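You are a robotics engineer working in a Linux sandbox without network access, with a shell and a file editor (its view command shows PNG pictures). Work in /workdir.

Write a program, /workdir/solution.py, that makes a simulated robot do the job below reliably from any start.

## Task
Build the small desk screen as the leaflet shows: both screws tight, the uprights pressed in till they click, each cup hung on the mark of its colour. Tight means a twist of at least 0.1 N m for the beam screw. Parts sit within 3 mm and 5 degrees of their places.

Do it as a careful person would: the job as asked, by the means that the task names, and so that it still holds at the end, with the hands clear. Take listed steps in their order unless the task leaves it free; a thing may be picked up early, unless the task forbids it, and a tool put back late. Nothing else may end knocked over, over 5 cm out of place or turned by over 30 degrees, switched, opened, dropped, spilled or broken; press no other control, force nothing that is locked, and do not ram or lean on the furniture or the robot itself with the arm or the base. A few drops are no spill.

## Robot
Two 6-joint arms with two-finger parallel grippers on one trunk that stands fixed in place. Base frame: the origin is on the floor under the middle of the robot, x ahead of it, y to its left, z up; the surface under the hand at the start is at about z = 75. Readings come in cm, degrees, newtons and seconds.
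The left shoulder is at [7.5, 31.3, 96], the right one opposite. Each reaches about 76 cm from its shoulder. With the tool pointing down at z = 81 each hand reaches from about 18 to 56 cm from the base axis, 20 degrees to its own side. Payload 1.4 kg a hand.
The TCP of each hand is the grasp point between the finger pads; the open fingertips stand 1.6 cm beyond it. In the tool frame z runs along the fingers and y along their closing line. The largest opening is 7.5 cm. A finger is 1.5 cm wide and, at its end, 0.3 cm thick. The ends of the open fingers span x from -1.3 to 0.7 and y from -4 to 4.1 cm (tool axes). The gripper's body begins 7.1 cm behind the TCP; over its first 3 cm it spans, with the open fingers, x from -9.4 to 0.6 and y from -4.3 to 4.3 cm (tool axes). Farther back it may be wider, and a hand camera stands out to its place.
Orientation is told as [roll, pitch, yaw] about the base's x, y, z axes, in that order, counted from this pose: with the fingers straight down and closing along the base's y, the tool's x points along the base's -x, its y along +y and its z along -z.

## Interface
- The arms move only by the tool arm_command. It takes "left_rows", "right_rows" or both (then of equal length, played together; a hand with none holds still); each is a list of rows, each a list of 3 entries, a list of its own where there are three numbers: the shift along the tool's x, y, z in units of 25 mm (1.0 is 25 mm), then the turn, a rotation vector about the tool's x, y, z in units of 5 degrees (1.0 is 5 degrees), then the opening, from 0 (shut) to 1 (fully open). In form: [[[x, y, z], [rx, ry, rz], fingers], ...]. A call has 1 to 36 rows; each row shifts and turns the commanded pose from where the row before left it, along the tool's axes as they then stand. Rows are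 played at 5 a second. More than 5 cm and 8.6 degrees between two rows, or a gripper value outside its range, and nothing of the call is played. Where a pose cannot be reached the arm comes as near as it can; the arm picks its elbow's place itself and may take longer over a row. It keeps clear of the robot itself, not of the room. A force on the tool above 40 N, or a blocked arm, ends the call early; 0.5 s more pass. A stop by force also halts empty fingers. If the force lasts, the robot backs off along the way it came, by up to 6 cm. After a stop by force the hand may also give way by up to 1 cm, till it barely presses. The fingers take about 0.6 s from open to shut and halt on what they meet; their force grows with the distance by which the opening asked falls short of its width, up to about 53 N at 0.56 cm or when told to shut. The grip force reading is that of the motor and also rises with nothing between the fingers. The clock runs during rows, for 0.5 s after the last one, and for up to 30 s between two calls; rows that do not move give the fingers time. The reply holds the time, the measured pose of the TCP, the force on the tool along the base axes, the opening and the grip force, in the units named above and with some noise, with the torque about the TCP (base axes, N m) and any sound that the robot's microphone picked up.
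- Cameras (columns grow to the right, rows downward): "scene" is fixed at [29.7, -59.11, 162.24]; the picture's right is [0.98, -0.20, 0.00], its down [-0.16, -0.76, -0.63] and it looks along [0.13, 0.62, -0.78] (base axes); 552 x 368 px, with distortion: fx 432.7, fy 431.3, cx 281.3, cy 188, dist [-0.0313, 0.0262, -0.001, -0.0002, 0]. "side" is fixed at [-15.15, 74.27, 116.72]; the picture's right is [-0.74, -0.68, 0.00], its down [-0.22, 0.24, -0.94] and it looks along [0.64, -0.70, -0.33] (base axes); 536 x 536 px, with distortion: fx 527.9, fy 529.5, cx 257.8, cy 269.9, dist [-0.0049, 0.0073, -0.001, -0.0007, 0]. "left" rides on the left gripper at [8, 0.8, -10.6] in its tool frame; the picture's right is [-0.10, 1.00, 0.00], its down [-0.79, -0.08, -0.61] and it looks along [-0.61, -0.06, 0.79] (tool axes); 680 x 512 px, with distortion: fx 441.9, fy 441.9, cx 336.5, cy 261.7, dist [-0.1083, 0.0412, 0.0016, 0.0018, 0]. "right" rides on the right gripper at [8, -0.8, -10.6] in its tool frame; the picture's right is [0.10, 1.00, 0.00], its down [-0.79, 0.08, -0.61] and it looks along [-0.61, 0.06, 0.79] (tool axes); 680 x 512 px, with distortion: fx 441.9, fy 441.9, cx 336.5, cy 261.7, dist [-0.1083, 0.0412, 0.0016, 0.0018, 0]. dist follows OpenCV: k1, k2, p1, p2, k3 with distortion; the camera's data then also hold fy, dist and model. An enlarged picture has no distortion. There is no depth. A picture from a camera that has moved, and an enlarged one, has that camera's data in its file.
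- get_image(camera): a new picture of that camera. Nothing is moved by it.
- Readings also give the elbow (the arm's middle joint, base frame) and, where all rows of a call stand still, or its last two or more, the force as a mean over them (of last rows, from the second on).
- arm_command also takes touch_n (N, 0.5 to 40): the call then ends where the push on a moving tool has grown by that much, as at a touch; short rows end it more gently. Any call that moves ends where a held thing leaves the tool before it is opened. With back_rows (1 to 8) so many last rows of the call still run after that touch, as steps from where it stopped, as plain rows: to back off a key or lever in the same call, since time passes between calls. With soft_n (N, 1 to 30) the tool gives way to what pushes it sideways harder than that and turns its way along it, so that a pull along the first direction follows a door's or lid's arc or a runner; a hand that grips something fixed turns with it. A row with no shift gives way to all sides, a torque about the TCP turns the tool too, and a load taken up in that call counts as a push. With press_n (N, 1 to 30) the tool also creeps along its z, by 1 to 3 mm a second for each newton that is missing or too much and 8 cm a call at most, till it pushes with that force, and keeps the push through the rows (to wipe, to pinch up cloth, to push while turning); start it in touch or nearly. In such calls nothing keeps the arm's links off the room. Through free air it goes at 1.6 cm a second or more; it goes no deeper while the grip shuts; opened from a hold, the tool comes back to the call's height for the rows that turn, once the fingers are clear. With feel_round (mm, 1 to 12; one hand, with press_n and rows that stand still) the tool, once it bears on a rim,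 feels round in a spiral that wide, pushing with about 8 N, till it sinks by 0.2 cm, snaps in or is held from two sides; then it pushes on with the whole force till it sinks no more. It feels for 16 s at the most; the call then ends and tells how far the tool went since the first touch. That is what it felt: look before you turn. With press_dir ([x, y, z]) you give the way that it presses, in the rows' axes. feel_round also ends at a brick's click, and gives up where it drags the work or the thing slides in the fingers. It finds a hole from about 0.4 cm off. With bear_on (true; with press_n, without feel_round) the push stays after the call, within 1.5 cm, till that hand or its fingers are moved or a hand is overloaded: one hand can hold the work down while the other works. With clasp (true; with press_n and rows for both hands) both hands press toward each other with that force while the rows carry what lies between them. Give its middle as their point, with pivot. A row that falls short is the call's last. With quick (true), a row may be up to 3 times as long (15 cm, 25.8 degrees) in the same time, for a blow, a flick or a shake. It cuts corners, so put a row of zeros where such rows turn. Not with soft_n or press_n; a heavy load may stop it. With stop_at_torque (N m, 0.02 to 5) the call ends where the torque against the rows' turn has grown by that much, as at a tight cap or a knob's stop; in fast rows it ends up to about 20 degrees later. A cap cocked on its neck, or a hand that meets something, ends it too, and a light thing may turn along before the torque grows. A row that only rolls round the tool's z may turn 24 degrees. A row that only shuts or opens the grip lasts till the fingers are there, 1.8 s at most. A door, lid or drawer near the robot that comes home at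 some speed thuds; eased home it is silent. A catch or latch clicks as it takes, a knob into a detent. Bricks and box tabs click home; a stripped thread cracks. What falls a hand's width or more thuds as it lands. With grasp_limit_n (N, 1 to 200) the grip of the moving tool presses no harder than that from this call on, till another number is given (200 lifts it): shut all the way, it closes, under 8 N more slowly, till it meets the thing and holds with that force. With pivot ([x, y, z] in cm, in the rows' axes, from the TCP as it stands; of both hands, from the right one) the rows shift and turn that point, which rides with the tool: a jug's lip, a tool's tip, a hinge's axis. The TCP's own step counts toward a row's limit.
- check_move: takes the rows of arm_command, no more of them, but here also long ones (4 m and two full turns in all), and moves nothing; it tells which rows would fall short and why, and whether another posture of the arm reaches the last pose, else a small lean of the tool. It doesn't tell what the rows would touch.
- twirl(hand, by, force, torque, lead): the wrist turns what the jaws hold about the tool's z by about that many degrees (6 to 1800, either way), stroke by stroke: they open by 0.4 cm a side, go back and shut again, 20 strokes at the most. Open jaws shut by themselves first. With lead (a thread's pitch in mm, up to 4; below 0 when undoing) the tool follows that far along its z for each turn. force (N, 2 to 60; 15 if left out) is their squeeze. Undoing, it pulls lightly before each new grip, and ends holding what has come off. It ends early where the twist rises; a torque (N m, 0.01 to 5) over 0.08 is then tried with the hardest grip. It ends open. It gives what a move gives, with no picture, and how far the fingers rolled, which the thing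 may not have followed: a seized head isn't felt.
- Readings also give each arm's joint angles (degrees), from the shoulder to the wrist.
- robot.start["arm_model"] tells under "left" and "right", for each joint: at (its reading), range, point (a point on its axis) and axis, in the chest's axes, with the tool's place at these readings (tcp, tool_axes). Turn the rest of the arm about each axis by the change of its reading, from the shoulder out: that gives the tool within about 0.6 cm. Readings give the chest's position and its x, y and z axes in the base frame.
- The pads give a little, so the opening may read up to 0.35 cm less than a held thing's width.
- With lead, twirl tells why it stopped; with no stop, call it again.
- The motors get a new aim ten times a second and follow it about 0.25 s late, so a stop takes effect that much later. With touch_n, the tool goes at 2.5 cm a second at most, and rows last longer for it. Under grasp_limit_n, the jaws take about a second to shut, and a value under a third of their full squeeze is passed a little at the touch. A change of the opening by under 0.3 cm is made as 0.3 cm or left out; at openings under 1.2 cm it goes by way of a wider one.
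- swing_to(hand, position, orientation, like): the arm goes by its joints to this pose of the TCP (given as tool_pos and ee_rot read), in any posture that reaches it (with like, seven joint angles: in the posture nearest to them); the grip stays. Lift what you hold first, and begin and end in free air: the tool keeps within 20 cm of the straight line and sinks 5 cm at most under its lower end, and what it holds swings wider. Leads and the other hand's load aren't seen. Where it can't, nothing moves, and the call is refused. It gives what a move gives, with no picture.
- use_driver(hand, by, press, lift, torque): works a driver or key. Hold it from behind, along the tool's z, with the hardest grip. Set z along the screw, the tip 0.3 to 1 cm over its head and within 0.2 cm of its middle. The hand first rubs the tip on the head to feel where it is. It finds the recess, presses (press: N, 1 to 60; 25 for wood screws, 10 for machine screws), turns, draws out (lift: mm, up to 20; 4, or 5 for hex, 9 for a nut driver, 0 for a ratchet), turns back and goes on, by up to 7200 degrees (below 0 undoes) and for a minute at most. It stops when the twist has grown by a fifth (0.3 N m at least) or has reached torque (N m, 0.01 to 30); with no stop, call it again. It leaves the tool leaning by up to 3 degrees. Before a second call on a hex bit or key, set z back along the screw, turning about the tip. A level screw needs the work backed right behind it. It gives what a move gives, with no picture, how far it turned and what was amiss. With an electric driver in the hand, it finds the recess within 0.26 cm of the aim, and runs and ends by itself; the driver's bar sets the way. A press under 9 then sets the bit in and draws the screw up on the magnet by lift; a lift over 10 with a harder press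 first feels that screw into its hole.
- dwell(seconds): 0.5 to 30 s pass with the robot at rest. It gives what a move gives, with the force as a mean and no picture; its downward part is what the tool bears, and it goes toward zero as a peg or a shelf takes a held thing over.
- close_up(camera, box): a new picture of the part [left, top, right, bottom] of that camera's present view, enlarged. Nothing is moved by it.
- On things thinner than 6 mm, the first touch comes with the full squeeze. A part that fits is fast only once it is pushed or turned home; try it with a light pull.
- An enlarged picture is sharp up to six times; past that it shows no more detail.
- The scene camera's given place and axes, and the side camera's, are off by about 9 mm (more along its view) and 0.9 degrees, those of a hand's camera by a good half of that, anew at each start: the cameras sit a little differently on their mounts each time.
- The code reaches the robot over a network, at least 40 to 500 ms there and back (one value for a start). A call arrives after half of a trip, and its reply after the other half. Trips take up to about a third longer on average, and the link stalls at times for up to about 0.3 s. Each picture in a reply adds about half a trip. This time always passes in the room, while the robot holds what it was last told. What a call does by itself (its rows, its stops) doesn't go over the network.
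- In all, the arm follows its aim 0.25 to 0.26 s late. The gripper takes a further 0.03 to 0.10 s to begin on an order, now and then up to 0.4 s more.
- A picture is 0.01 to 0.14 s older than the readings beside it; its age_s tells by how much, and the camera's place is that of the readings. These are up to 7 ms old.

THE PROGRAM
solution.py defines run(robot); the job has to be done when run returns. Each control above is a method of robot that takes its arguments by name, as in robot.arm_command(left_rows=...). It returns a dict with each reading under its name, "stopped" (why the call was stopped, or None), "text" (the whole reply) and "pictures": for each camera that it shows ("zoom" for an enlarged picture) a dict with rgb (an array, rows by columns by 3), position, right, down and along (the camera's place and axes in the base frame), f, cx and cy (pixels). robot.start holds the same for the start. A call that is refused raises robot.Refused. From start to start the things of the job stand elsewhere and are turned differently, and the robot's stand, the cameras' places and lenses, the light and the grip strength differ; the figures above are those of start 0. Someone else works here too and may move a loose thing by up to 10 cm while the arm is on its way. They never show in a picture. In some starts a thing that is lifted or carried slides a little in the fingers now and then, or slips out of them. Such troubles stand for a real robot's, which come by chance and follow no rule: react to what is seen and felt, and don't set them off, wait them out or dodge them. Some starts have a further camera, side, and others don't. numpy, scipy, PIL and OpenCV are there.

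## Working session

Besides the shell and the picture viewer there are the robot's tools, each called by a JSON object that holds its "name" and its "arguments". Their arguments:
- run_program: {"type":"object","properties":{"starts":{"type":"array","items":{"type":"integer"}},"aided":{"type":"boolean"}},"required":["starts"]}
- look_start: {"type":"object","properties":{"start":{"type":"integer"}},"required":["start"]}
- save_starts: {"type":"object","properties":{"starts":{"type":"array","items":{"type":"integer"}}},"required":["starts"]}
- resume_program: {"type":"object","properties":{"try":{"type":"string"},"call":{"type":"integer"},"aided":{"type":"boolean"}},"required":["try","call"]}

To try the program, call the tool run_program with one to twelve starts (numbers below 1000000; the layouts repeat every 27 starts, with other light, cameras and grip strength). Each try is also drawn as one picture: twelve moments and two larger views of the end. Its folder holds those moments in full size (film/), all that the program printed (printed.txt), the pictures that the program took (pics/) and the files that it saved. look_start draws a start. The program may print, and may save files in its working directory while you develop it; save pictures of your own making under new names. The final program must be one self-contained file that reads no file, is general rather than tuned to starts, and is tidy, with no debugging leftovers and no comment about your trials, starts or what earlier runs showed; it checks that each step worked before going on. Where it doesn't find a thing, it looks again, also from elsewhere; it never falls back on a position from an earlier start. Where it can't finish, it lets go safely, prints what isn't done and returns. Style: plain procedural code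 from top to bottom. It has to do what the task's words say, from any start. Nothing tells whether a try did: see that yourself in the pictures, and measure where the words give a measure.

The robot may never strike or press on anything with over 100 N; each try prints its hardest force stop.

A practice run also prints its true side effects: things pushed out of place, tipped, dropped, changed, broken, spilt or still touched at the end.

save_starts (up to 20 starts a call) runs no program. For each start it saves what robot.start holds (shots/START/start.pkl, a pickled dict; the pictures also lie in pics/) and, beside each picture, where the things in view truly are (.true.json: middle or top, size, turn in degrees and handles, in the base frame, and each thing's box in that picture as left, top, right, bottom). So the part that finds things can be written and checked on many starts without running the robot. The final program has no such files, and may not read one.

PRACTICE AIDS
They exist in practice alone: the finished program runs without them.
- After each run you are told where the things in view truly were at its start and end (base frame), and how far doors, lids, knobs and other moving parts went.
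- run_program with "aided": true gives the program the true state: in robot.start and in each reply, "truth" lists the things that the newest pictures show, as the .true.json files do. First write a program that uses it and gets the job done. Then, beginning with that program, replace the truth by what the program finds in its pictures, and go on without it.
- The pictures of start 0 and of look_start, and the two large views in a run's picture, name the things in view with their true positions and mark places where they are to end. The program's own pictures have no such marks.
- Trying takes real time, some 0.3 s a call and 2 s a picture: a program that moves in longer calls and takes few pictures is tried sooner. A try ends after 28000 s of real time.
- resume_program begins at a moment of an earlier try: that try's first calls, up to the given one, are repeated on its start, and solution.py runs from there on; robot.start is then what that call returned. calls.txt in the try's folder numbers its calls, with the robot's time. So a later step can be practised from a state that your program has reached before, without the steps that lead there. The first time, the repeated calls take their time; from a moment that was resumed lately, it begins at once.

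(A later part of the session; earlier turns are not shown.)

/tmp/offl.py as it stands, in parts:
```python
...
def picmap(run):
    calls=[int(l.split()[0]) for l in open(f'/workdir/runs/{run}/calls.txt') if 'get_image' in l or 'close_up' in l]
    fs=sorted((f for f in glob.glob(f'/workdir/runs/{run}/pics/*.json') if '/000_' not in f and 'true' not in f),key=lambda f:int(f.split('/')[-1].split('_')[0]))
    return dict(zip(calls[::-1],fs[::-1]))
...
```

```bash
cd /workdir/dev && cat belief.py grasp.py
```

```text
from parts import *
# ---------------------------------------------------------------- what the robot believes
# One Kalman filter holds the errors of both arms and the place of every thing. A place is told
# in the axes of the thing's carrier: the room (None), a hand, or another thing.

PLAY = np.array([0.16, 0.04, 0.03, 0.04, 0.11, 0.1])
SLACK = np.array([0.1, 0.05, 0.06, 0.09, 0.09, 0.09])
ARM_DOUBT = {"offset": [0.3, 0.5, 0.5, 1.8, 1.8, 2.2], "base": [0.9, 0.4, 0.2, 0.2, 0.45, 0.1],
             "mount": [0.36, 0.36, 0.48, 0.3, 0.3, 0.3], "slack": SLACK}
KEYS = [(hand, part) for hand in HANDS for part in ARM_DOUBT] + list(SHAPES) + ["group"]
SLOT = {key: slice(6 * i, 6 * i + 6) for i, key in enumerate(KEYS)}
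COVER = np.zeros((6 * len(KEYS), 6 * len(KEYS)))
ARM, PLACE, CARRIER = {}, {}, {}
RANDOM = np.random.default_rng(1)


def read_joints(reply, hand):
    """The joint angles of a reply, sharpened by its finer reading of the tool's pose."""
    roll, pitch, yaw = reply[hand + "_ee_rot"]
    tool = pose(turn(Z, yaw) @ turn(Y, pitch) @ turn(X, roll) @ DOWN, reply[hand + "_tool_pos"])
    q, side = reply[hand + "_joint angles"], SIDE[hand]
    angles = np.array([-side * q[0], q[1], q[3], q[4], side * (q[5] - 90), side * q[6]])
    frames = link_frames(hand, angles)
    rates, weight = joint_rates(frames, frames[6]), 1 / np.repeat([0.012, 0.05], 3) ** 2
    return angles + np.linalg.solve(rates.T @ (rates * weight[:, None]) + np.eye(6) / 0.04 ** 2, rates.T @ (weight * gap(frames[6], tool)))


def joint_rates(frames, T):
    """How frame T moves, in its own axes, for one degree of each joint."""
    return np.array([carry_over(inverse(T) @ frame)[:, 3 + axis] for frame, axis in zip(frames, AXES)]).T


def begin_belief(reply):
    COVER[:] = 0
    PLACE.clear()
    CARRIER.clear()
    for hand in HANDS:
        ARM[hand] = {"read": read_joints(reply, hand), "width": reply[hand + "_opening"], "play": np.zeros(6),
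                     "offset": np.array([0, 0.3, -0.15, 0, 0, 0]), "slack": np.zeros(6),
                     "base": nudge(np.array([0, 0, -0.17, 0, -1, 0])), "mount": camera_mount(hand)}
        for part, doubt in ARM_DOUBT.items():
            loosen((hand, part), doubt)


def arm_base(hand):
    return shift(*BASE[hand]) @ ARM[hand]["base"] @ shift(*-BASE[hand])


def arm_frames(hand, read=None):
    """Where the links and the tool truly are at these joint readings."""
    arm = ARM[hand]
    read = arm["read"] if read is None else read
    frames = link_frames(hand, read + arm["offset"] + arm["slack"] + arm["play"] + sag(hand, read))
    return [arm_base(hand) @ frame for frame in frames]


def reading_for(hand, T):
    """The joint readings at which the tool truly is at T, and the degrees of room that the joints have there."""
    arm = ARM[hand]
    angles, stretch = joints_for(hand, inverse(arm_base(hand)) @ T)
    angles = angles - arm["offset"] - arm["slack"] - arm["play"]
    read = angles - sag(hand, angles - sag(hand, angles))
    return read, np.minimum(np.minimum(read - LOWEST, HIGHEST - read).min(-1), 15 * stretch)


def arm_has_moved(hand, read):
    """Take a new reading; the links lag in their play, and what was learnt of this posture fades."""
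    arm, slot = ARM[hand], SLOT[hand, "slack"]
    change = read - arm["read"]
    arm["read"], arm["play"] = read, np.clip(arm["play"] - change, -PLAY, PLAY)
    kept = np.exp(-abs(change).max() / 10 - np.minimum(abs(change), 0.5) * 10 * PLAY)
    arm["slack"] = arm["slack"] * kept
    COVER[slot] *= kept[:, None]
    COVER[:, slot] *= kept
    loosen((hand, "slack"), SLACK * np.sqrt(1 - kept ** 2))


def where(key):
    """The pose of a thing or a hand in the room."""
    if key is None or key in HANDS:
        return arm_frames(key)[6] if key else np.eye(4)
    return where(CARRIER[key]) @ PLACE[key]


def camera_pose(hand):
    return where(hand) @ ARM[hand]["mount"]


def error_rates(key):
    """How a thing or a hand moves, in the room's axes, with each of the filter's errors."""
    rates = np.zeros((6, len(COVER)))
    if key in HANDS:
        rates[:, SLOT[key, "offset"]] = rates[:, SLOT[key, "slack"]] = joint_rates(arm_frames(key), np.eye(4))
        rates[:, SLOT[key, "base"]] = carry_over(shift(*BASE[key]) @ ARM[key]["base"])
    elif key:
        rates = error_rates(CARRIER[key])
        rates[:, SLOT[key]] = carry_over(where(key))
    return rates


def relative_rates(name, carrier):
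    return carry_over(inverse(where(name))) @ (error_rates(name) - error_rates(carrier))


def loosen(key, doubt):
    COVER[SLOT[key], SLOT[key]] += np.diag(np.square(doubt))


def loosen_arms(degrees):
    for hand in HANDS:
        loosen((hand, "slack"), np.full(6, degrees))


def flat_slip(name, slide, twist):
    """The covariance of a thing's sliding and turning on what it stands on."""
    spread = np.kron(np.eye(2), where(name)[:3, :3].T) * [slide, slide, 0.01, 0.02, 0.02, twist]
    return spread @ spread.T


def grip_slip(name, slide, twist):
    """The covariance of a thing's sliding and turning between the fingers."""
    spread = carry_over(inverse(PLACE[name])) * [slide, slide / 5, slide, twist / 3, twist, twist / 5]
    return spread @ spread.T


def loosen_flat(name, slide, twist):
    COVER[SLOT[name], SLOT[name]] += flat_slip(name, slide, twist)


def loosen_grip(name, slide, twist):
    COVER[SLOT[name], SLOT[name]] += grip_slip(name, slide, twist)


def forget(name):
    COVER[SLOT[name]] = COVER[:, SLOT[name]] = 0
    PLACE.pop(name, None)
    CARRIER.pop(name, None)


def believe(name, carrier, place, doubt):
    forget(name)
    PLACE[name], CARRIER[name] = place, carrier
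    loosen(name, doubt)


def attach(name, carrier):
    """From now on the thing rides with another carrier."""
    rates = relative_rates(name, carrier)
    PLACE[name], CARRIER[name] = inverse(where(carrier)) @ where(name), carrier
    COVER[SLOT[name]] = rates @ COVER
    COVER[:, SLOT[name]] = COVER @ rates.T


def relabel(name, likeness):
    """Give a thing other axes, in which it looks the same."""
    rates, PLACE[name] = carry_over(inverse(likeness)), PLACE[name] @ likeness
    COVER[SLOT[name]] = rates @ COVER[SLOT[name]]
    COVER[:, SLOT[name]] = COVER[:, SLOT[name]] @ rates.T


def learn(rates, matrix, vector):
    """Take in a measurement, given as information about the motion that these rates describe."""
    spread = COVER @ rates.T
    gain = spread @ np.linalg.inv(np.eye(6) + matrix @ rates @ spread)
    change = gain @ vector
    COVER[:] -= gain @ matrix @ spread.T
    COVER[:] = (COVER + COVER.T) / 2
    for name in PLACE:
        PLACE[name] = PLACE[name] @ nudge(change[SLOT[name]])
    for hand, arm in ARM.items():
        for part in ("offset", "slack"):
            arm[part] = arm[part] + change[SLOT[hand, part]]
        for part in ("base", "mount"):
            arm[part] = arm[part] @ nudge(change[SLOT[hand, part]])


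def suppose(name, carrier, place, doubt):
    """Take in that a thing is near this place on a carrier, as its fit or its support demands."""
    matrix = np.diag(1 / np.square(doubt))
    learn(relative_rates(name, carrier), matrix, matrix @ gap(where(name), where(carrier) @ place))


def riders_of(name):
    return {other: PLACE[other] for other in PLACE if CARRIER[other] == name}


def held_by(hand):
    return next(iter(riders_of(hand)), None)
from survey import *
# ---------------------------------------------------------------- choosing how to hold a part

WORKABLE, COMFORTABLE, HOPELESS = 1.0, 4.0, -15.0
ROUGH, FINE_BEND = (4, 0), 60
PARKING = np.array([[20.5, -50], [66, 64]])
MEETING = np.array([[26, -25, 84], [56, 25, 112]])


def grasp_pose(point, heading, lean):
    """The tool at a point of a part, closing across the heading and leaning so that the fingers point along it."""
    return shift(*point) @ spin(Z, heading) @ spin(Y, -lean) @ pose(DOWN)


def tip_depth(lean):
    """How far the lowest corner of the fingers lies below the TCP."""
    return 1.65 * np.cos(np.radians(lean)) + 0.72 * abs(np.sin(np.radians(lean)))


def has_fallen(name):
    return tilt_of(where(name)) > 20


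def body_of(name):
    """Two opposite corners of the plain block by which a part can be pinched."""
    if name in CUPS:
        half, length, top = CUPS[name]
        return (-half, -length, 0), (half, length - HOOK, top - 0.4)
    return ((-1.39, -1.05, 0), (1.39, 1.05, 14)) if name in UPRIGHTS else SHAPES[name]["solids"][0][:2]


def rescue_grasps(name):
    """Ways to pinch a fallen part from above, across each of its level sides that fits between the fingers."""
    turns = [spin(X, 90), spin(X, -90), spin(X, 180), spin(Y, 90), spin(Y, -90)]
    level = max(turns, key=lambda T: T[2, :3] @ where(name)[2, :3])
    corners, ways = apply(level, body_of(name)), []
    size = np.ptp(corners, axis=0)
    for heading, lean, along in product(range(0, 360, 90), range(-50, 51, 10), (-1, -0.5, 0, 0.5, 1)):
        length, width, _ = abs(turn(Z, heading) @ size)
        height = max(tip_depth(lean) + 0.25, size[2] / 2 + 0.3) - size[2] / 2
        point = corners.mean(0) + turn(Z, heading) @ (along * min(length / 4, 7), 0, height)
        if width < 6:
            ways.append((inverse(level) @ grasp_pose(point, heading, lean), round(width, 2), 2 + abs(lean) / 30 + abs(along)))
    return ways


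def grasps_of(name):
    """Ways to hold a part, each as the tool's pose on it, the width between the fingers and how much it is disliked."""
    kind, ways = kind_of(name), rescue_grasps(name) if has_fallen(name) else []
    if kind == "foot":
        for heading, lean in product(range(0, 360, 10), range(0, 51, 5)):
            ways.append((grasp_pose((STUD, 0, tip_depth(lean) + 1.3), heading, lean) @ shift(0.3), 1.2, lean / 20))
    if kind == "spacer":
        for heading, lean, back in product(range(0, 360, 10), range(0, 56, 5), (0, 0.6)):
            point = turn(Z, heading) @ (-back - 0.8 * np.sin(np.radians(lean)), 0, tip_depth(lean) + 0.4 + lean / 60)
            ways.append((grasp_pose(point, heading, lean), 5.2, lean / 12 + 4 * back))
    if kind == "screw":
        for heading, lean in product(range(0, 360, 10), (0, 8, 16)):
            point = turn(Z, heading) @ (-1.5 * np.sin(np.radians(lean)), 0, 1.65 * np.cos(np.radians(lean)) - 0.1)
            ways.append((grasp_pose(point, heading, lean), 1.1, lean / 3))
    if kind == "upright":
        for heading, lean, height in product((0, 180), range(-20, 61, 10), (7, 8.5, 10, 12)):
            ways.append((grasp_pose((0, 0, height), heading, lean), 2.05, abs(lean) / 20 + height / 5))
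    if kind in ("beam", "rail", "slat"):
        width, spare, far = {"beam": (4.0, 0.35, 2), "rail": (2.2, 0.25, 6), "slat": (1.2, 1.4, 6)}[kind]
        for heading, lean, along in product((0, 180), range(-30, 41, 5), range(-far, far + 1, 2)):
            ways.append((grasp_pose((along, 0, tip_depth(lean) + spare), heading, lean), width, abs(lean) / 15 + 3 * abs(along) / far))
    if kind == "cup":
        half, length, top = CUPS[name]
        for heading, lean, depth in product((0, 180), range(-50, 51, 10), (0.3, 1.3)):
            ways.append((grasp_pose((0, -HOOK / 2, top - 0.4 - depth), heading + 90, lean), 2 * half, abs(lean) / 20))
            ways.append((grasp_pose((0, 0.14 - length, top - 0.4 - depth), heading, lean), 0.28, 1 + abs(lean) / 20))
    return np.array([way[0] for way in ways]), np.array([way[1] for way in ways]), np.array([way[2] for way in ways])


def likenesses(name, step=10):
    """The turns of a part that leave it looking the same; a round one is turned by steps."""
    return np.array([spin(Z, angle) for angle in range(0, 360, SHAPES[name]["period"] or step)])


def opening_for(width):
    return min(OPEN, width + 1.4 + width / 12)


def joint_ease(hand, tools, needs):
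    """The joint readings at each of many tool poses, and how good the room of the joints is there and higher up.

    The needs are that rise and the bend of the elbow; a straighter arm follows small orders badly.
    """
    rise, bend = needs
    (reads, room), (raised, raised_room) = reading_for(hand, tools), reading_for(hand, shift(z=rise) @ tools)
    room = np.minimum(room, raised_room + 2)
    most = np.clip(8 - (bend - np.minimum(reads, raised)[..., 2]) / 3, 1.5, 8)
    return reads, np.minimum(room / 2 - 4 * np.maximum(5 - room, 0), most)


def tool_ease(hand, tools, widths, groups, needs):
    """How easy each of many tool poses is, for the joints and for the distance from things."""
    reads, ease = joint_ease(hand, tools, needs)
    widths = np.broadcast_to(widths, ease.shape)
    for width in np.unique(widths[ease > -8]):
        these = (ease > -8) & (widths == width)
        ease[these] += 20 * np.minimum(clearance(hand, reads[these], opening_for(width), groups, others=[]) - 0.05, 0)
    return ease


def appeal(ease, dislike):
    return ease - dislike - np.maximum(COMFORTABLE - ease, 0) - 30 * (ease < WORKABLE)


def choose_grasp(hand, name, goals, needs, skip=()):
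    """The best way for a hand to take a part that is to end at one of the goals."""
    tools, widths, dislike = grasps_of(name)
    for missed in ARM[hand]["missed"]:
        apart = inverse(missed) @ where(name) @ tools
        dislike = dislike + 4 * ((np.linalg.norm(apart[:, :3, 3], axis=1) < 3) & (np.trace(apart, 0, 1, 2) > 3.9))
    first = tool_ease(hand, where(name) @ tools, widths, surroundings(hand, skip), ROUGH)
    good = np.argsort(-appeal(first, dislike))[:max(12, 600 // len(goals))]
    second = tool_ease(hand, goals[:, None] @ tools[good], widths[good], surroundings(hand, [name, *skip]), needs)
    appeals = appeal(np.minimum(first[good], second), dislike[good])
    goal, way = np.unravel_index(np.argmax(appeals + 0.2 * (first[good] + second)), appeals.shape)
    trace("  grasp", hand, name, "appeal", appeals[goal, way], first[good[way]], second[goal, way], "at", tools[good[way]][:3, 3], "lean", tilt_of(tools[good[way]] @ pose(DOWN)), widths[good[way]], "elbow", [reading_for(hand, shift(z=up) @ goals[goal] @ tools[good[way]])[0][2] for up in (0, needs[0])])  #dbg
    return {"hand": hand, "tool": tools[good[way]], "width": widths[good[way]], "goal": goals[goal], "appeal": appeals[goal, way]}


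def best_grasp(name, goals, needs):
    return max((choose_grasp(hand, name, goals, needs) for hand in HANDS), key=lambda grasp: grasp["appeal"])


def free_places(name, ways, groups, swept=None, count=40000):
    """Places on the table where a part may be put down, clear of things and of the swept spheres, and how much each is disliked."""
    cells = np.stack(np.meshgrid(*(np.arange(low, high) for low, high in PARKING.T), TABLE + np.array([1, 5]), indexing="ij"), -1)
    space = np.min([thing_distance(cells, *group) for group in groups], 0)
    if swept:
        space = np.minimum(space, sphere_distance(cells, swept[0][::3], swept[1][::3]) - 1)
    space = np.pad(space.min(2), 1)
    here, points = where(name), outer_points(name)
    places = np.c_[RANDOM.uniform(*PARKING, (count, 2)), RANDOM.normal(size=count) * RANDOM.choice([15, 120], count)]
    poses = flat_poses(places + [0, 0, yaw_of(here)]) @ np.array(ways)[RANDOM.integers(len(ways), size=count)]
    points = points[RANDOM.permutation(len(points))[:60]] @ poses[:, :2, :3].swapaxes(1, 2) + poses[:, None, :2, 3]
    index = np.clip(points - PARKING[0] + 1.5, 0, np.array(space.shape) - 1).astype(int)
    nearest = space[index[..., 0], index[..., 1]].min(1)
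    cost = np.hypot(*(places[:, :2] - here[:2, 3]).T) / 30 + np.maximum(5 - nearest, 0) + np.maximum(23 - points[..., 0].min(1), 0) / 2
    free = np.flatnonzero(nearest > 2)
    return poses[free], cost[free]


def handy_grasps(hand, name, place, groups, needs, turns):
    """Some good grasps of a part at this place, the more varied if it has fallen, and the same for each of its turns.

    They are given as tool poses, widths, dislikes and ease.
    """
    tools, widths, dislike = grasps_of(name)
    ease = tool_ease(hand, place @ tools, widths, groups, needs)
    good, count = np.flatnonzero(ease > WORKABLE), 40 if has_fallen(name) else 10
    good = good[np.argsort(RANDOM.normal(size=len(good)) * count / 20 - appeal(ease, dislike)[good])[:count]]
    return np.reshape(turns[:, None] @ tools[good], (-1, 4, 4)), *(np.tile(column[good], len(turns)) for column in (widths, dislike, ease))


def leg_appeal(poses, ways, groups=None):
    """For each of these poses of a part, the appeal of the best of the grasps of each hand, among these things if given."""
    appeals = [np.full(len(poses), -35.0)]
    for hand, (tools, widths, dislike, ease) in ways.items():
        if len(tools):
            tools = poses[:, None] @ tools
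            too_flat = tools[..., 2, 2] > -0.55
            here = tool_ease(hand, tools, widths, groups, ROUGH) if groups else joint_ease(hand, tools, ROUGH)[1] - 30 * too_flat
            appeals.append(appeal(np.minimum(here, ease), dislike).max(1))
    return np.max(appeals, 0)


def choose_stopover(name, ways, seat, needs, swept=None, ahead=()):
    """A place on the table to which a part can be brought now, and from which it can later go to its seat, and its appeal.

    By that time the groups of solids ahead stand on the table, too.
    """
    now, later = surroundings(None, [name]), surroundings(None, [name]) + list(ahead)
    poses, cost = (column[:2500] for column in free_places(name, ways, surroundings(None, [name, "table"]) + list(ahead), swept))
    if not len(poses):
        return None, -99
    turns = likenesses(name, 90)
    fetching = {hand: handy_grasps(hand, name, where(name), surroundings(hand), ROUGH, turns) for hand in HANDS}
    seating = {hand: handy_grasps(hand, name, seat, surroundings(hand, list(PLACE) if ahead else [name]), needs, turns) for hand in HANDS}
    best = np.argsort(cost + RANDOM.uniform(0, 5, len(cost)) - leg_appeal(poses, fetching) - leg_appeal(poses, seating))[:100]
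    first, second = leg_appeal(poses[best], fetching, now), leg_appeal(poses[best], seating, later)
    choice = np.argmax(first + second - cost[best])
    trace("  stopover", name, poses[best[choice]][:3, 3], yaw_of(poses[best[choice]]), "appeal", min(first[choice], second[choice]), first[choice], second[choice], "cost", cost[best[choice]], len(poses))  #dbg
    return poses[best[choice]], min(first[choice], second[choice])


def fitting_pairs(first, second):
    """The pairs of grasps, one from each of two lists, that leave room for both hands."""
    hands = [[[column[:HAND_SPHERES] for column in body_spheres([tool] * 7, opening_for(width))] for tool, width in zip(*ways[:2])]
             for ways in (first, second)]
    points, radii = (np.array(column) for column in zip(*hands[1]))
    return np.argwhere([(sphere_distance(points, *spheres) - radii).min(1) > 1.2 for spheres in hands[0]])


def meeting_clearance(name, meeting, grasps):
    """How near the arms come to things and to each other while both have their fingers round a part at this pose."""
    nearest, bodies = [], []
    for hand, tool, width in ((grasp["hand"], grasp["tool"], opening_for(grasp["width"])) for grasp in grasps):
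        read, load = reading_for(hand, meeting @ tool)[0], apply(inverse(tool), outer_points(name))
        nearest.append(clearance(hand, read[None], width, surroundings(hand, [name]), load, [])[0] - 2.5)
        bodies.append(body_spheres(arm_frames(hand, read), width))
    return min(*nearest, (sphere_distance(bodies[0][0], *bodies[1]) - bodies[0][1]).min() - 1)


def choose_meeting(giver, name, seat, needs, count=60000):
    """How a hand can lift a fallen part and pass it to the other, which takes it as the seat demands.

    Gives the two grasps, the first with the part's pose in the air as its goal, or None.
    """
    taker, turns = OTHER[giver], likenesses(name, 90)
    giving = handy_grasps(giver, name, where(name), surroundings(giver), ROUGH, turns[:1])
    taking = handy_grasps(taker, name, seat, surroundings(taker, [name]) + [(seat, SHAPES[name]["solids"])], needs, turns)
    pairs = fitting_pairs(giving, taking) if len(giving[0]) and len(taking[0]) else []
    if not len(pairs):
        return None
    reads = np.c_[SIDE[giver] * RANDOM.uniform(-70, 0, count), RANDOM.uniform(LOWEST + 12, HIGHEST - 12, (count, 6))[:, 1:]]
    tools = link_frames(giver, reads)[6]
    tools = tools[((tools[:, :3, 3] > MEETING[0]) & (tools[:, :3, 3] < MEETING[1])).all(1)].repeat(5, 0)
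    first, second = pairs[RANDOM.integers(len(pairs), size=len(tools))].T
    poses = tools @ np.linalg.inv(giving[0][first])
    ease = [joint_ease(giver, tools, ROUGH)[1], joint_ease(taker, poses @ taking[0][second], ROUGH)[1], giving[3][first], taking[3][second]]
    appeals = appeal(np.min(ease, 0), (giving[2][first] + taking[2][second]) / 2)
    trace("  meetings", len(pairs), (appeals > HOPELESS).sum(), (appeals > 0).sum())  #dbg
    best = np.argsort(poses[:, 2, 3] / 10 + RANDOM.normal(size=len(poses)) - appeals)[:2000]
    load = outer_points(name)[::3] @ poses[best, :3, :3].swapaxes(1, 2) + poses[best, None, :3, 3]
    clear = np.min([thing_distance(load, *group).min(1) for group in surroundings(None, [name])], 0) > 3
    for k in best[clear & (appeals[best] > HOPELESS)][:250]:
        goal = seat @ inverse(turns[second[k] * len(turns) // len(taking[0])])
        grasps = [{"hand": giver, "tool": giving[0][first[k]], "width": giving[1][first[k]], "goal": poses[k], "appeal": appeals[k]},
                  {"hand": taker, "tool": taking[0][second[k]], "width": taking[1][second[k]], "goal": goal}]
        if meeting_clearance(name, poses[k], grasps) > 0.1:
            trace("  meeting", giver, name, poses[k][:3, 3], appeals[k], [(grasp["tool"][:3, 3], grasp["width"]) for grasp in grasps])  #dbg
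            return grasps
    return None


def way_out(hand, tool, width, groups):
    """A pose some way up and back from this one that is clear of things, with a clear line and a view between the two."""
    ends = [shift(z=up) @ tool @ shift(z=-back) for up, back in product((0, 2, 4, 6, 8, 11), repeat=2) if 3 < up + back < 15]
    ways = [straight_way(hand, tool, end, 8) for end in ends]
    clear = clearance(hand, np.vstack([reads for reads, _ in ways]), width, groups).reshape(len(ends), 8)
    room = np.array([room.min() for _, room in ways])
    length = np.array([pose_distance(tool, end) for end in ends])
    merit = 8 * np.minimum(clear.min(1), 0.3) + 1.5 * np.minimum(clear[:, -1], 2.2) + np.minimum(room, 6) / 2 + np.minimum(room - 1, 0) * 3
    sight = np.array([apply(inverse(end @ ARM[hand]["mount"]), tool[:3, 3]) for end in ends])
    framed = (abs(sight[:, :2]) < sight[:, 2:] * [0.6, 0.45]).all(1)
    return ends[np.argmax(merit + 2.5 * framed - length / 10)]
```

```bash
cd /workdir && ls runs/047_start25 | head -30; ls runs/047_start25/pics | head -40; grep -E "discover (slat|brown|beige)|SHOW|RESULT" runs/047_start25/trace.txt | cut -c1-170 | head -80; cat dev/parts.py
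```

```text
calls.txt
film
film.png
log.pkl
ov_0011_left.jpg
ov_0014_right.jpg
ov_0017_left.jpg
ov_0020_right.jpg
ov_0023_left.jpg
ov_0026_left.jpg
ov_0029_left.jpg
ov_0032_left.jpg
ov_0035_left.jpg
ov_0038_left.jpg
ov_0041_right.jpg
ov_0044_left.jpg
ov_0047_right.jpg
ov_0050_left.jpg
ov_0053_left.jpg
ov_0056_left.jpg
ov_0059_left.jpg
ov_0062_right.jpg
ov_0065_left.jpg
ov_0068_right.jpg
ov_0071_left.jpg
ov_0074_left.jpg
ov_0077_left.jpg
pics
printed.txt
solution.py
000_left.json
000_left.png
000_right.json
000_right.png
000_scene.json
000_scene.png
000_side.json
000_side.png
004_left.json
004_left.png
008_right.json
008_right.png
013_left.json
013_left.png
017_right.json
017_right.png
021_left.json
021_left.png
025_right.json
025_right.png
029_left.json
029_left.png
033_left.json
033_left.png
037_left.json
037_left.png
041_left.json
041_left.png
045_left.json
045_left.png
049_left.json
049_left.png
053_right.json
053_right.png
057_left.json
057_left.png
061_right.json
061_right.png
064_left.json
064_left.png
   discover beige slat [40.87 -14.96] -93.70 0.00 70 share 0.72 colour 0.03 False 2.88 merit 0.38
   discover beige slat [40.73 -19.55] -94.50 0.00 61 share 0.70 colour 0.01 False 3.68 merit 0.36
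   discover beige slat [40.36 -24.06] -94.76 0.00 50 share 0.62 colour 0.00 False 3.25 merit 0.31
   discover brown slat [44.10 -41.14] 89.15 0.00 28 share 0.22 colour 0.09 False 11.64 merit 0.13
  SHOW 11 left 1 t 15.70
   discover beige slat [39.35 25.50] -89.81 0.00 18 share 1.00 colour 0.86 False 4.36 merit 1.00
   discover beige slat [39.40 23.89] 89.08 0.00 19 share 0.92 colour 0.88 False 7.24 merit 0.92
   discover beige slat [39.69 0.18] -88.70 0.00 77 share 0.58 colour 0.01 False 2.27 merit 0.29
   discover brown slat [35.76 22.86] 88.79 0.00 25 share 0.92 colour 0.85 False 5.25 merit 0.92
   discover brown slat [36.04 27.98] 88.51 0.00 23 share 1.00 colour 0.87 False 0.23 merit 1.00
   discover brown slat [36.20 25.46] -93.42 0.00 25 share 0.87 colour 0.85 False 1.99 merit 0.87
  SHOW 14 right 1 t 29.70
   discover beige slat [39.96 10.22] 90.13 0.00 137 share 0.48 colour 0.02 False 0.53 merit 0.25
   discover beige slat [40.27 39.52] -90.90 0.00 33 share 0.77 colour 0.82 False 0.87 merit 0.77
   discover beige slat [40.12 28.42] 88.93 0.00 73 share 0.80 colour 0.23 False 0.74 merit 0.58
   discover brown slat [34.40 11.95] -99.11 0.00 96 share 0.51 colour 0.01 True 0.18 merit 0.26
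   discover brown slat [36.67 27.52] 83.36 0.00 56 share 1.00 colour 0.09 False 1.41 merit 0.59
   discover brown slat [36.70 30.88] 84.48 0.00 54 share 0.83 colour 0.08 False 0.28 merit 0.48
  SHOW 17 left 1 t 37.30
   discover beige slat [40.13 28.22] -92.10 0.00 43 share 1.00 colour 0.49 False 0.06 merit 0.99
   discover beige slat [40.04 26.51] 88.12 0.00 43 share 1.00 colour 0.51 False 1.41 merit 1.00
   discover brown slat [36.42 28.37] -92.49 0.00 56 share 0.88 colour 0.71 False 0.01 merit 0.88
   discover brown slat [36.27 23.80] 87.98 0.00 54 share 0.79 colour 0.71 False 8.30 merit 0.79
   discover brown slat [36.39 26.58] -92.59 0.00 54 share 0.79 colour 0.71 False 1.64 merit 0.79
  SHOW 20 right 1 t 43.30
   discover beige slat [40.28 27.77] -92.60 0.00 179 share 0.93 colour 0.71 False 0.30 merit 0.93
   discover beige slat [40.15 25.48] -92.81 0.00 179 share 0.93 colour 0.71 False 10.18 merit 0.93
   discover brown slat [36.60 28.02] -91.96 0.00 191 share 0.94 colour 0.12 True 0.24 merit 0.59
  SHOW 23 left 1 t 50.30
   discover beige slat [40.24 28.00] 86.84 0.00 205 share 0.97 colour 0.20 True 0.33 merit 0.68
   discover beige slat [40.12 25.75] -93.28 0.00 205 share 0.97 colour 0.20 True 8.28 merit 0.68
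   discover brown slat [36.56 27.82] 88.17 0.00 196 share 0.96 colour 0.11 True 0.26 merit 0.58
  SHOW 26 left 1 t 56.10
   discover beige slat [40.30 27.98] 87.37 0.00 181 share 0.94 colour 0.22 True 0.20 merit 0.68
   discover beige slat [40.16 26.06] 87.21 0.00 181 share 0.93 colour 0.22 True 5.92 merit 0.67
   discover brown slat [36.57 27.97] 88.16 0.00 183 share 0.96 colour 0.11 True 0.18 merit 0.58
   discover brown slat [36.37 25.86] -92.22 0.00 183 share 0.96 colour 0.11 True 8.63 merit 0.58
  SHOW 29 left 1 t 61.00
   discover beige slat [40.42 28.04] 87.56 0.00 157 share 0.97 colour 0.30 True 0.25 merit 0.78
   discover beige slat [40.41 26.46] 87.04 0.00 157 share 0.97 colour 0.30 True 3.33 merit 0.78
   discover brown slat [36.72 27.61] 87.77 0.00 167 share 0.93 colour 0.15 True 0.44 merit 0.60
  SHOW 32 left 1 t 67.10
   discover brown slat [36.65 27.79] 88.06 0.00 188 share 0.96 colour 0.15 True 0.26 merit 0.62
   discover brown slat [36.52 26.11] -93.26 0.00 188 share 0.98 colour 0.13 True 6.44 merit 0.62
  SHOW 35 left 1 t 72.80
  SHOW 38 left 1 t 78.80
   discover brown slat [36.39 23.26] 87.36 0.00 49 share 0.89 colour 0.79 False 9.22 merit 0.89
   discover brown slat [36.57 27.41] 87.43 0.00 49 share 0.89 colour 0.78 False 0.45 merit 0.89
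   discover brown slat [36.66 30.65] 87.50 0.00 48 share 0.89 colour 0.79 False 3.01 merit 0.89
  SHOW 41 right 1 t 83.10
   discover brown slat [36.13 18.42] -92.75 0.00 123 share 0.75 colour 0.34 False 4.69 merit 0.63
   discover brown slat [35.68 19.89] 84.69 0.00 124 share 0.76 colour 0.09 False 4.11 merit 0.45
   discover brown slat [36.86 34.57] 89.39 0.00 82 share 0.82 colour 0.15 False 0.28 merit 0.54
  SHOW 44 left 1 t 89.50
   discover brown slat [36.61 25.53] 86.02 0.00 19 share 1.00 colour 0.90 False 4.64 merit 1.00
   discover brown slat [33.99 4.59] -99.43 0.00 71 share 0.44 colour 0.00 False 1.93 merit 0.22
   discover brown slat [37.44 26.83] 82.75 0.00 19 share 1.00 colour 0.89 False 3.51 merit 1.00
  SHOW 47 right 1 t 94.30
   discover brown slat [36.21 17.76] -91.43 0.00 139 share 0.65 colour 0.13 True 0.24 merit 0.40
   discover brown slat [34.21 14.88] -99.58 0.00 95 share 0.55 colour 0.00 True 13.56 merit 0.28
   discover brown slat [36.61 27.03] -91.31 0.00 112 share 0.95 colour 0.10 False 1.44 merit 0.57
  SHOW 50 left 1 t 98.90
   discover brown slat [36.68 28.21] -91.94 0.00 192 share 0.93 colour 0.16 True 0.24 merit 0.61
   discover brown slat [37.44 43.64] 86.76 0.00 187 share 0.62 colour 0.70 False 5.31 merit 0.62
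  SHOW 53 left 1 t 105.00
   discover brown slat [36.77 28.38] 88.09 0.00 212 share 0.93 colour 0.12 True 0.67 merit 0.58
  SHOW 56 left 1 t 110.00
  SHOW 59 left 1 t 115.00
   discover brown slat [36.60 26.63] -92.63 0.00 59 share 0.92 colour 0.87 False 1.36 merit 0.92
   discover brown slat [35.52 11.02] 86.08 0.00 96 share 0.49 colour 0.00 False 1.29 merit 0.24
   discover brown slat [35.26 8.23] 85.38 0.00 102 share 0.47 colour 0.00 True 1.31 merit 0.24
  SHOW 62 right 1 t 120.60
   discover brown slat [36.26 23.72] -92.72 0.00 109 share 0.86 colour 0.44 False 0.04 merit 0.81
   discover brown slat [36.02 21.26] 87.21 0.00 112 share 0.82 colour 0.37 False 2.11 merit 0.72
   discover brown slat [36.84 42.75] -89.49 0.00 57 share 0.76 colour 0.58 False 0.84 merit 0.76
  SHOW 65 left 1 t 126.30
   discover brown slat [36.32 23.04] -93.81 0.00 46 share 0.82 colour 0.32 False 5.36 merit 0.68
   discover brown slat [36.39 24.58] 86.51 0.00 46 share 0.91 colour 0.75 False 7.50 merit 0.91
   discover brown slat [36.57 26.11] 86.41 0.00 46 share 0.98 colour 0.75 False 2.59 merit 0.98
  SHOW 68 right 1 t 132.50
from kin import *
# ---------------------------------------------------------------- the parts of the kit
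# Each part has its origin in the middle of the face that it rests on; long parts lie along x.
# The screen's front is on the foot's -y side, and a cup's hook points along the cup's +y.

STUD, POST, MARK = 10.0, 17.2, 10.5
CUPS = {"pen": (2.3, 3.35, 8.9), "clip": (2.5, 3.35, 5.4), "note": (2.9, 3.15, 6.9)}
HOOK, LIP = 2.68, 0.36
SPACERS, SCREWS, UPRIGHTS = ("spacer 1", "spacer 2"), ("screw 1", "screw 2"), ("upright 1", "upright 2")
SLATS = ("brown slat", "beige slat", "teal slat")
FITTINGS = {"screw 1": shift(7.26, -1.5, 3), "screw 2": shift(3.26, -1.5, 3),
            "upright 1": shift(-0.26, 1.5, 2.8), "upright 2": shift(-6.26, 1.5, 2.8)}


def end_patches(colour, near, far, half, z):
    """Patches on the top of a long part: one all along it and one at each end."""
    return [patch(colour, (a, -half, z), (b, half, z)) for a, b in ((-far, far), (-far, -near), (near, far))]


def foot_shape():
    mark = [(-1.3, -2.69, 0.8), (1.3, -2.69, 0.8), (0, -4.62, 0.8)]
    edges = [rounded_rim((-17, 17), (-5, 5), 1.56, 0.8, Z, 0.13), rounded_rim((-17, 17), (-5, 5), 1.56, 0, -Z, 0.13, 0.3)]
    edges += [line(mark[i], mark[i - 1]) for i in range(3)]
    for x in (-STUD, STUD):
        edges += [rod(x, 0, 0.6, 0.8, 4.6, 0.5), ring((x, 0, 4.79), 0.6, radius=0.16), ring((x, 0, 4.79), 0.29, hole=True)]
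    patches = [patch("dark", (-16, -4, 0.8), (16, 4, 0.8)), patch("yellow", (-0.3, -3.7, 0.8), (0.3, -3.0, 0.8), 0.2)]
    return shape([box((-17, -5, 0), (17, 5, 0.8))] + [drum(x, 0, 0.6, 0, 4.8) for x in (-STUD, STUD)], edges, patches)


def spacer_shape():
    edges = [ring((0, 0, 3), 2.6, radius=0.045), ring((0, 0, 0), 2.6, -Z, radius=0.045, weight=0.5), rod(0, 0, 2.6, 0, 3),
             ring((0, 0, 3), 0.75, hole=True)]
    return shape([drum(0, 0, 2.6, 0, 3)], edges, [patch("white", (-1.7, -1.7, 3), (1.7, 1.7, 3))], 0)


def beam_shape():
    low, high = (-19, -2, 0), (19, 2, 2.4)
    holes = [ring((s * x, 0, 2.4), size, hole=True) for s in (-1, 1) for x, size in ((POST, 0.718), (STUD, 0.34))]
    return shape([box(low, high)], [block_edges(low, high, 0.025, 0.4)] + holes, end_patches("grey", 11, 16, 1.5, 2.4), 180)


def screw_shape():
    edges = [ring((0, 0, 0.41), 0.44), ring((0, 0, 0.28), 0.55, weight=0.5), ring((0, 0, 0), 0.55, -Z), rod(0, 0, 0.55, 0, 0.3),
             rod(0, 0, 0.3, -1.95, 0), ring((0, 0, -2), 0.3, -Z, radius=0.1)]
    solids = [drum(0, 0, 0.55, 0, 0.29), drum(0, 0, 0.43, 0, 0.41), drum(0, 0, 0.29, -2, 0)]
    return shape(solids, edges, [patch("grey", (-0.3, -0.3, 0.4), (0.3, 0.3, 0.4))], 0)


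def upright_shape():
    base, peg = ((-1.39, -1.05, 0), (1.39, 1.05, 0.7)), ((-0.67, -0.67, -1.8), (0.67, 0.67, 0))
    flanges = [((-1.39, -1.05, 0.7), (1.39, -0.655, 14)), ((-1.39, 0.655, 0.7), (1.39, 1.05, 14))]
    solids = [box(*block) for block in flanges + [base, peg]] + [box((-0.38, -0.7, 0), (0.38, 0.7, 14.1)), drum(0, 0, 0.4, 14, 15.2)]
    edges = np.vstack([block_edges(*block, 0.015) for block in flanges + [base, peg]])
    edges = [edges[edges[:, 2] < 13.9], rod(0, 0, 0.403, 14.3, 15.15), ring((0, 0, 15.3), 0.403, radius=0.19)]
    edges += [line((a * 0.38, -0.655, 0.7), (a * 0.38, 0.655, 0.7), a * X, Z, weight=0.5) for a in (-1, 1)]
    for a, b in product((-1, 1), repeat=2):
        edges.append(line((a * 0.38, b * 0.655, 0.8), (a * 0.38, b * 0.655, 14), a * X, -b * Y, weight=0.5))
        edges.append(line((-1.39, a * 0.85 + b * 0.2, 14.18), (1.39, a * 0.85 + b * 0.2, 14.18), Z, b * Y, 0.13))
    return shape(solids, edges, [patch("slate", (-0.5, 0, 1), (0.5, 0, 13))], 180)


def slat_shape(colour):
    low, high = (-16.68, -0.6, 0), (16.68, 0.6, 4.4)
    return shape([box(low, high)], [block_edges(low, high, 0.12, 0.6)], end_patches(colour, 13.5, 16.3, 0.15, 4.4), 180)


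def rail_shape():
    low, high = (-19, -1.1, 0), (19, 1.1, 1.4)
    edges = [block_edges(low, high, 0.025, 0.4)] + [ring((x, 0, 1.4), 0.478, hole=True) for x in (-POST, POST)]
    edges += [line((x + side, -1.1, 1.4), (x + side, 1.1, 1.4)) for x in (-MARK, 0, MARK) for side in (-2.2, 2.2)]
    patches = [patch(colour, (x - 1.7, -0.7, 1.4), (x + 1.7, 0.7, 1.4)) for colour, x in (("blue", -MARK), ("yellow", 0), ("red", MARK))]
    return shape([box(low, high)], edges, patches)


def cup_shape(name, colour):
    half, length, top = CUPS[name]
    back, rim = length - HOOK, top - 0.4
    plate, lip = ((-1.5, back - 0.3, rim), (1.5, length, top)), ((-1.5, length - LIP, top - 1.9), (1.5, length, top))
    bumper = (-1.17, back, 0.26), (1.17, back + 0.5, 0.95)
    edges = [rounded_rim((-half, half), (-length, back), 0.51, rim, Z, 0.1),
             rounded_rim((0.3 - half, half - 0.3), (0.3 - length, back - 0.3), 0.36, rim, Z, 0.1, 0.5, True),
             rounded_rim((-half, half), (-length, back), 0.51, 0, -Z, 0.32, 0.4)]
    edges += [line((s * half, y, 0), (s * half, y, rim), s * X, out, 0.51) for s in (-1, 1) for y, out in ((-length, -Y), (back, Y))]
    for low, high in (plate, lip, bumper):
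        rows = block_edges(low, high, 0.02)
        seam = (abs(rows[:, 1] - length + LIP) < 0.05) & (rows[:, 2] > top - 0.1) & (abs(rows[:, 3]) > 0.9)
        edges.append(rows[~seam])
    solids = [box(*plate), box(*lip), box(*bumper), box((0.3 - half, 0.3 - length, 0), (half - 0.3, back - 0.3, 0.4))]
    solids += [box((0.4 - half, y, 0), (half - 0.4, y + 0.28, rim - 0.03)) for y in (-length, back - 0.28)]
    solids += [box((x, 0.4 - length, 0), (x + 0.28, back - 0.4, rim - 0.03)) for x in (-half, half - 0.28)]
    return shape(solids, edges, [patch(colour, (0.8 - half, 0.8 - length, 1), (half - 0.8, back - 0.8, rim)),
                                 patch(colour, (-1, back, top), (1, length - 0.4, top), 0.5)])


def block_shape():
    low, high = (-9.26, -4.02, 0), (9.26, 4.02, 2.2)
    return shape([box(low, high)], [block_edges(low, high, 0.05, 0.4)], [patch("wood", (1.5, -3.5, 2.2), (8.8, 3.5, 2.2))], 180)


SHAPES = {"foot": foot_shape(), "beam": beam_shape(), "rail": rail_shape(), "block": block_shape(),
          "pen": cup_shape("pen", "blue"), "clip": cup_shape("clip", "yellow"), "note": cup_shape("note", "red"),
          "teal slat": slat_shape("teal"), "brown slat": slat_shape("brown"), "beige slat": slat_shape("beige"),
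          "upright 1": upright_shape(), "upright 2": upright_shape(), "spacer 1": spacer_shape(), "spacer 2": spacer_shape(),
          "screw 1": screw_shape(), "screw 2": screw_shape()}
REST = [box((-10, -5.5, -0.6), (10, 5.5, 0))] + [box((x - 0.9, -5.5, 0), (x + 0.9, 5.5, 1.4)) for x in (-9, 9)]

# Where each part belongs, in the foot's axes.
SEATS = {"spacer 1": shift(-STUD, 0, 0.8), "spacer 2": shift(STUD, 0, 0.8), "beam": shift(z=3.8),
         "screw 1": shift(-STUD, 0, 6.2), "screw 2": shift(STUD, 0, 6.2), "upright 1": shift(-POST, 0, 6.2), "upright 2": shift(POST, 0, 6.2),
         "brown slat": shift(z=6.9), "beige slat": shift(z=11.3), "teal slat": shift(z=15.7), "rail": shift(z=20.4)}
SEATS.update({name: shift(x, (HOOK + LIP) / 2 - CUPS[name][1], 22.2 - CUPS[name][2]) for name, x in zip(CUPS, (-MARK, 0, MARK))})


def group_shape(base, riders):
    """The shape of a thing together with the parts that stand on it, each at its pose."""
    solids, edges, patches = list(SHAPES[base]["solids"]), [SHAPES[base]["edges"]], list(SHAPES[base]["patches"][:1])
    for name, T in riders.items():
        part, offset = SHAPES[name], T[:3, 3]
        rows = part["edges"].copy()
        rows[:, :12] = (rows[:, :12].reshape(-1, 4, 3) @ T[:3, :3].T).reshape(-1, 12) + np.r_[offset, np.zeros(9)]
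        edges.append(rows)
        solids += [box(low + offset, high + offset, cuts @ shift(*-offset)) for low, high, cuts in part["solids"]]
        patches += [(colour, spots + offset, 0.5) for colour, spots, _ in part["patches"][:1] if np.ptp(spots) > 2]
    return shape(solids, edges, patches, 360 if riders else SHAPES[base]["period"])


def kind_of(name):
    return "slat" if name in SLATS else "cup" if name in CUPS else name.split()[0]
```

```bash
cd /workdir/dev && cat > /tmp/v1.py <<'E'
from offl import *
pm=picmap('047_start25')
print(pm[26],pm[32])
ims=[cv2.imread(pm[n][:-4]+'png') for n in (23,26,32,56)]
cv2.imwrite('/tmp/g.png',np.vstack([np.hstack(ims[:2]),np.hstack(ims[2:])]))
E
PYTHONPATH=. python3 /tmp/v1.py; cat see.py | head -60; cat mont.py
```

```text
from shapes import *
# ---------------------------------------------------------------- fitting an outline to pictures

DIRECTIONS = 12
SWELLING = 0.02


def make_view(picture):
    """A picture with its lens, and for each edge direction the distance to the nearest such edge."""
    rgb = picture["rgb"].astype(np.float32)
    level = np.log(cv2.GaussianBlur(rgb, (0, 0), 1.2) + 0.25 * rgb.mean() + 2)
    gx = cv2.Sobel(level, cv2.CV_32F, 1, 0, scale=1 / 8)
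    gy = cv2.Sobel(level, cv2.CV_32F, 0, 1, scale=1 / 8)
    channel = (gx * gx + gy * gy).argmax(2)[..., None]
    gx, gy = np.take_along_axis(gx, channel, 2)[..., 0], np.take_along_axis(gy, channel, 2)[..., 0]
    floor = max(0.006, 2.2 * np.percentile(np.hypot(gx, gy)[::3, ::3], 35))
    edges = cv2.Canny((gx * 2e4).astype(np.int16), (gy * 2e4).astype(np.int16), floor * 2e4, floor * 4e4, L2gradient=True) > 0
    angle = np.arctan2(gy, gx) * DIRECTIONS / np.pi
    reach = [cv2.distanceTransform((~(edges & (abs(wrap(angle - k, DIRECTIONS)) < 1.1))).astype(np.uint8), cv2.DIST_L2, 3)
             for k in range(DIRECTIONS)]
    return {"smooth": cv2.GaussianBlur(rgb, (0, 0), 0.8), "reach": np.minimum(reach, 250).astype(np.uint8),
            "floor": floor, "dark": 0.25 * rgb.mean() + 2, "f": np.array([picture["f"], picture.get("fy", picture["f"])]),
            "centre": np.array([picture["cx"], picture["cy"]]), "dist": np.array(picture.get("dist", np.zeros(5))),
            "size": np.array(rgb.shape[1::-1])}


def project(view, points):
    """Pixels of points given in the camera's axes."""
    k1, k2, p1, p2, _ = view["dist"]
    depth = np.maximum(points[..., 2], 0.5)
    x, y = np.clip(points[..., 0] / depth, -3, 3), np.clip(points[..., 1] / depth, -3, 3)
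    rr = x * x + y * y
    bend = 1 + k1 * rr + k2 * rr * rr
    return np.stack([x * bend + 2 * p1 * x * y + p2 * (rr + 2 * x * x),
                     y * bend + p1 * (rr + 2 * y * y) + 2 * p2 * x * y], -1) * view["f"] + view["centre"]


def hidden(points, solids):
    """Which points a solid hides from the camera; solids are (pose, low corner, high corner, cuts)."""
    covered, length = np.zeros(len(points), bool), np.linalg.norm(points, axis=1)
    for T, low, high, cuts in solids:
        middle, size = apply(T, (low + high) / 2), np.linalg.norm(high - low) / 2
        along = np.clip(points @ middle / length, 0, length)
        near = np.flatnonzero((middle @ middle - along * (2 * points @ middle / length - along) < size ** 2) & ~covered)
        if len(near):
            planes = np.vstack([np.c_[np.eye(3), 0.02 - high], np.c_[-np.eye(3), low + 0.02], cuts]) @ inverse(T)
            rate = points[near] @ planes[:, :3].T + 1e-12
            meet = -planes[:, 3] / rate
            enter, leave = np.where(rate < 0, meet, 0).max(1), np.where(rate > 0, meet, 1).min(1)
            covered[near] = (np.minimum(leave, 1) - np.maximum(enter, 0)) * length[near] > 0.15
    return covered


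def in_picture(view, points, border=4):
    at = project(view, points)
    return (points[..., 2] > 3) & (at > border).all(-1) & (at < view["size"] - 1 - border).all(-1)


def visible_edges(view, outline, T, solids, spacing=4.0, border=4):
    """Edge points of an outline at pose T (in the camera's axes) that the picture should show."""
import sys,cv2,numpy as np,glob
def mont(files,cols,w,out='/tmp/g.png',gain=1.0):
    ims=[]
    for f in files:
        im=cv2.imread(f) if isinstance(f,str) else f
        h=int(w*512/680); im=cv2.resize(im,(w,h),interpolation=cv2.INTER_AREA if im.shape[1]>w else cv2.INTER_CUBIC)
        if gain!=1: im=(255*(im/255.)**(1/gain)).astype(np.uint8)
        if isinstance(f,str): cv2.putText(im,f.split('/')[-1][:-4],(3,14),0,0.45,(0,255,255),1)
        ims.append(im)
    while len(ims)%cols: ims.append(np.zeros_like(ims[0]))
    cv2.imwrite(out,np.vstack([np.hstack(ims[i:i+cols]) for i in range(0,len(ims),cols)]))
def picfiles(n):
    run=glob.glob(f'/workdir/runs/{int(n):03d}_*')[0]
    return sorted([f for f in glob.glob(f'{run}/pics/*.png') if '/000_' not in f],key=lambda f:int(f.split('/')[-1].split('_')[0]))
if __name__=='__main__':
    import os
    if os.path.exists('/tmp/g.png'): os.remove('/tmp/g.png')
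    fs=picfiles(sys.argv[1])
    cols,w=int(sys.argv[2]),int(sys.argv[3])
    ids=[]
    for a in sys.argv[4].split(','):
        if '-' in a: x,y=a.split('-'); ids+=range(int(x),int(y)+1)
        else: ids.append(int(a))
    mont([fs[i] for i in ids],cols,w,gain=float(sys.argv[5]) if len(sys.argv)>5 else 1)Traceback (most recent call last):
  File "/tmp/v1.py", line 1, in <module>
    from offl import *
  File "/tmp/offl.py", line 1, in <module>
    from devrun import *
  File "/tmp/devrun.py", line 1, in <module>
    from build import *
  File "/tmp/build.py", line 1, in <module>
    from screw import *
  File "/tmp/screw.py", line 1, in <module>
    from mate import *
  File "/tmp/mate.py", line 1, in <module>
    from haul import *
  File "/tmp/haul.py", line 1, in <module>
    from handle import *
  File "/tmp/handle.py", line 1, in <module>
    from grasp import *
  File "/tmp/grasp.py", line 1, in <module>
    from survey import *
  File "/tmp/survey.py", line 1, in <module>
    from look import *
  File "/tmp/look.py", line 1, in <module>
    from plan import *
  File "/tmp/plan.py", line 1, in <module>
    from move import *
  File "/tmp/move.py", line 1, in <module>
    from find import *
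  File "/tmp/find.py", line 1, in <module>
    from belief import *
  File "/tmp/belief.py", line 1, in <module>
    from parts import *
  File "/tmp/parts.py", line 1, in <module>
    from kin import *
  File "/tmp/kin.py", line 1, in <module>
    from see import *
  File "/tmp/see.py", line 1, in <module>
    from shapes import *
  File "/tmp/shapes.py", line 1, in <module>
    from geo import *
  File "/tmp/geo.py", line 4, in <module>
    import cv2
ModuleNotFoundError: No module named 'cv2'
```

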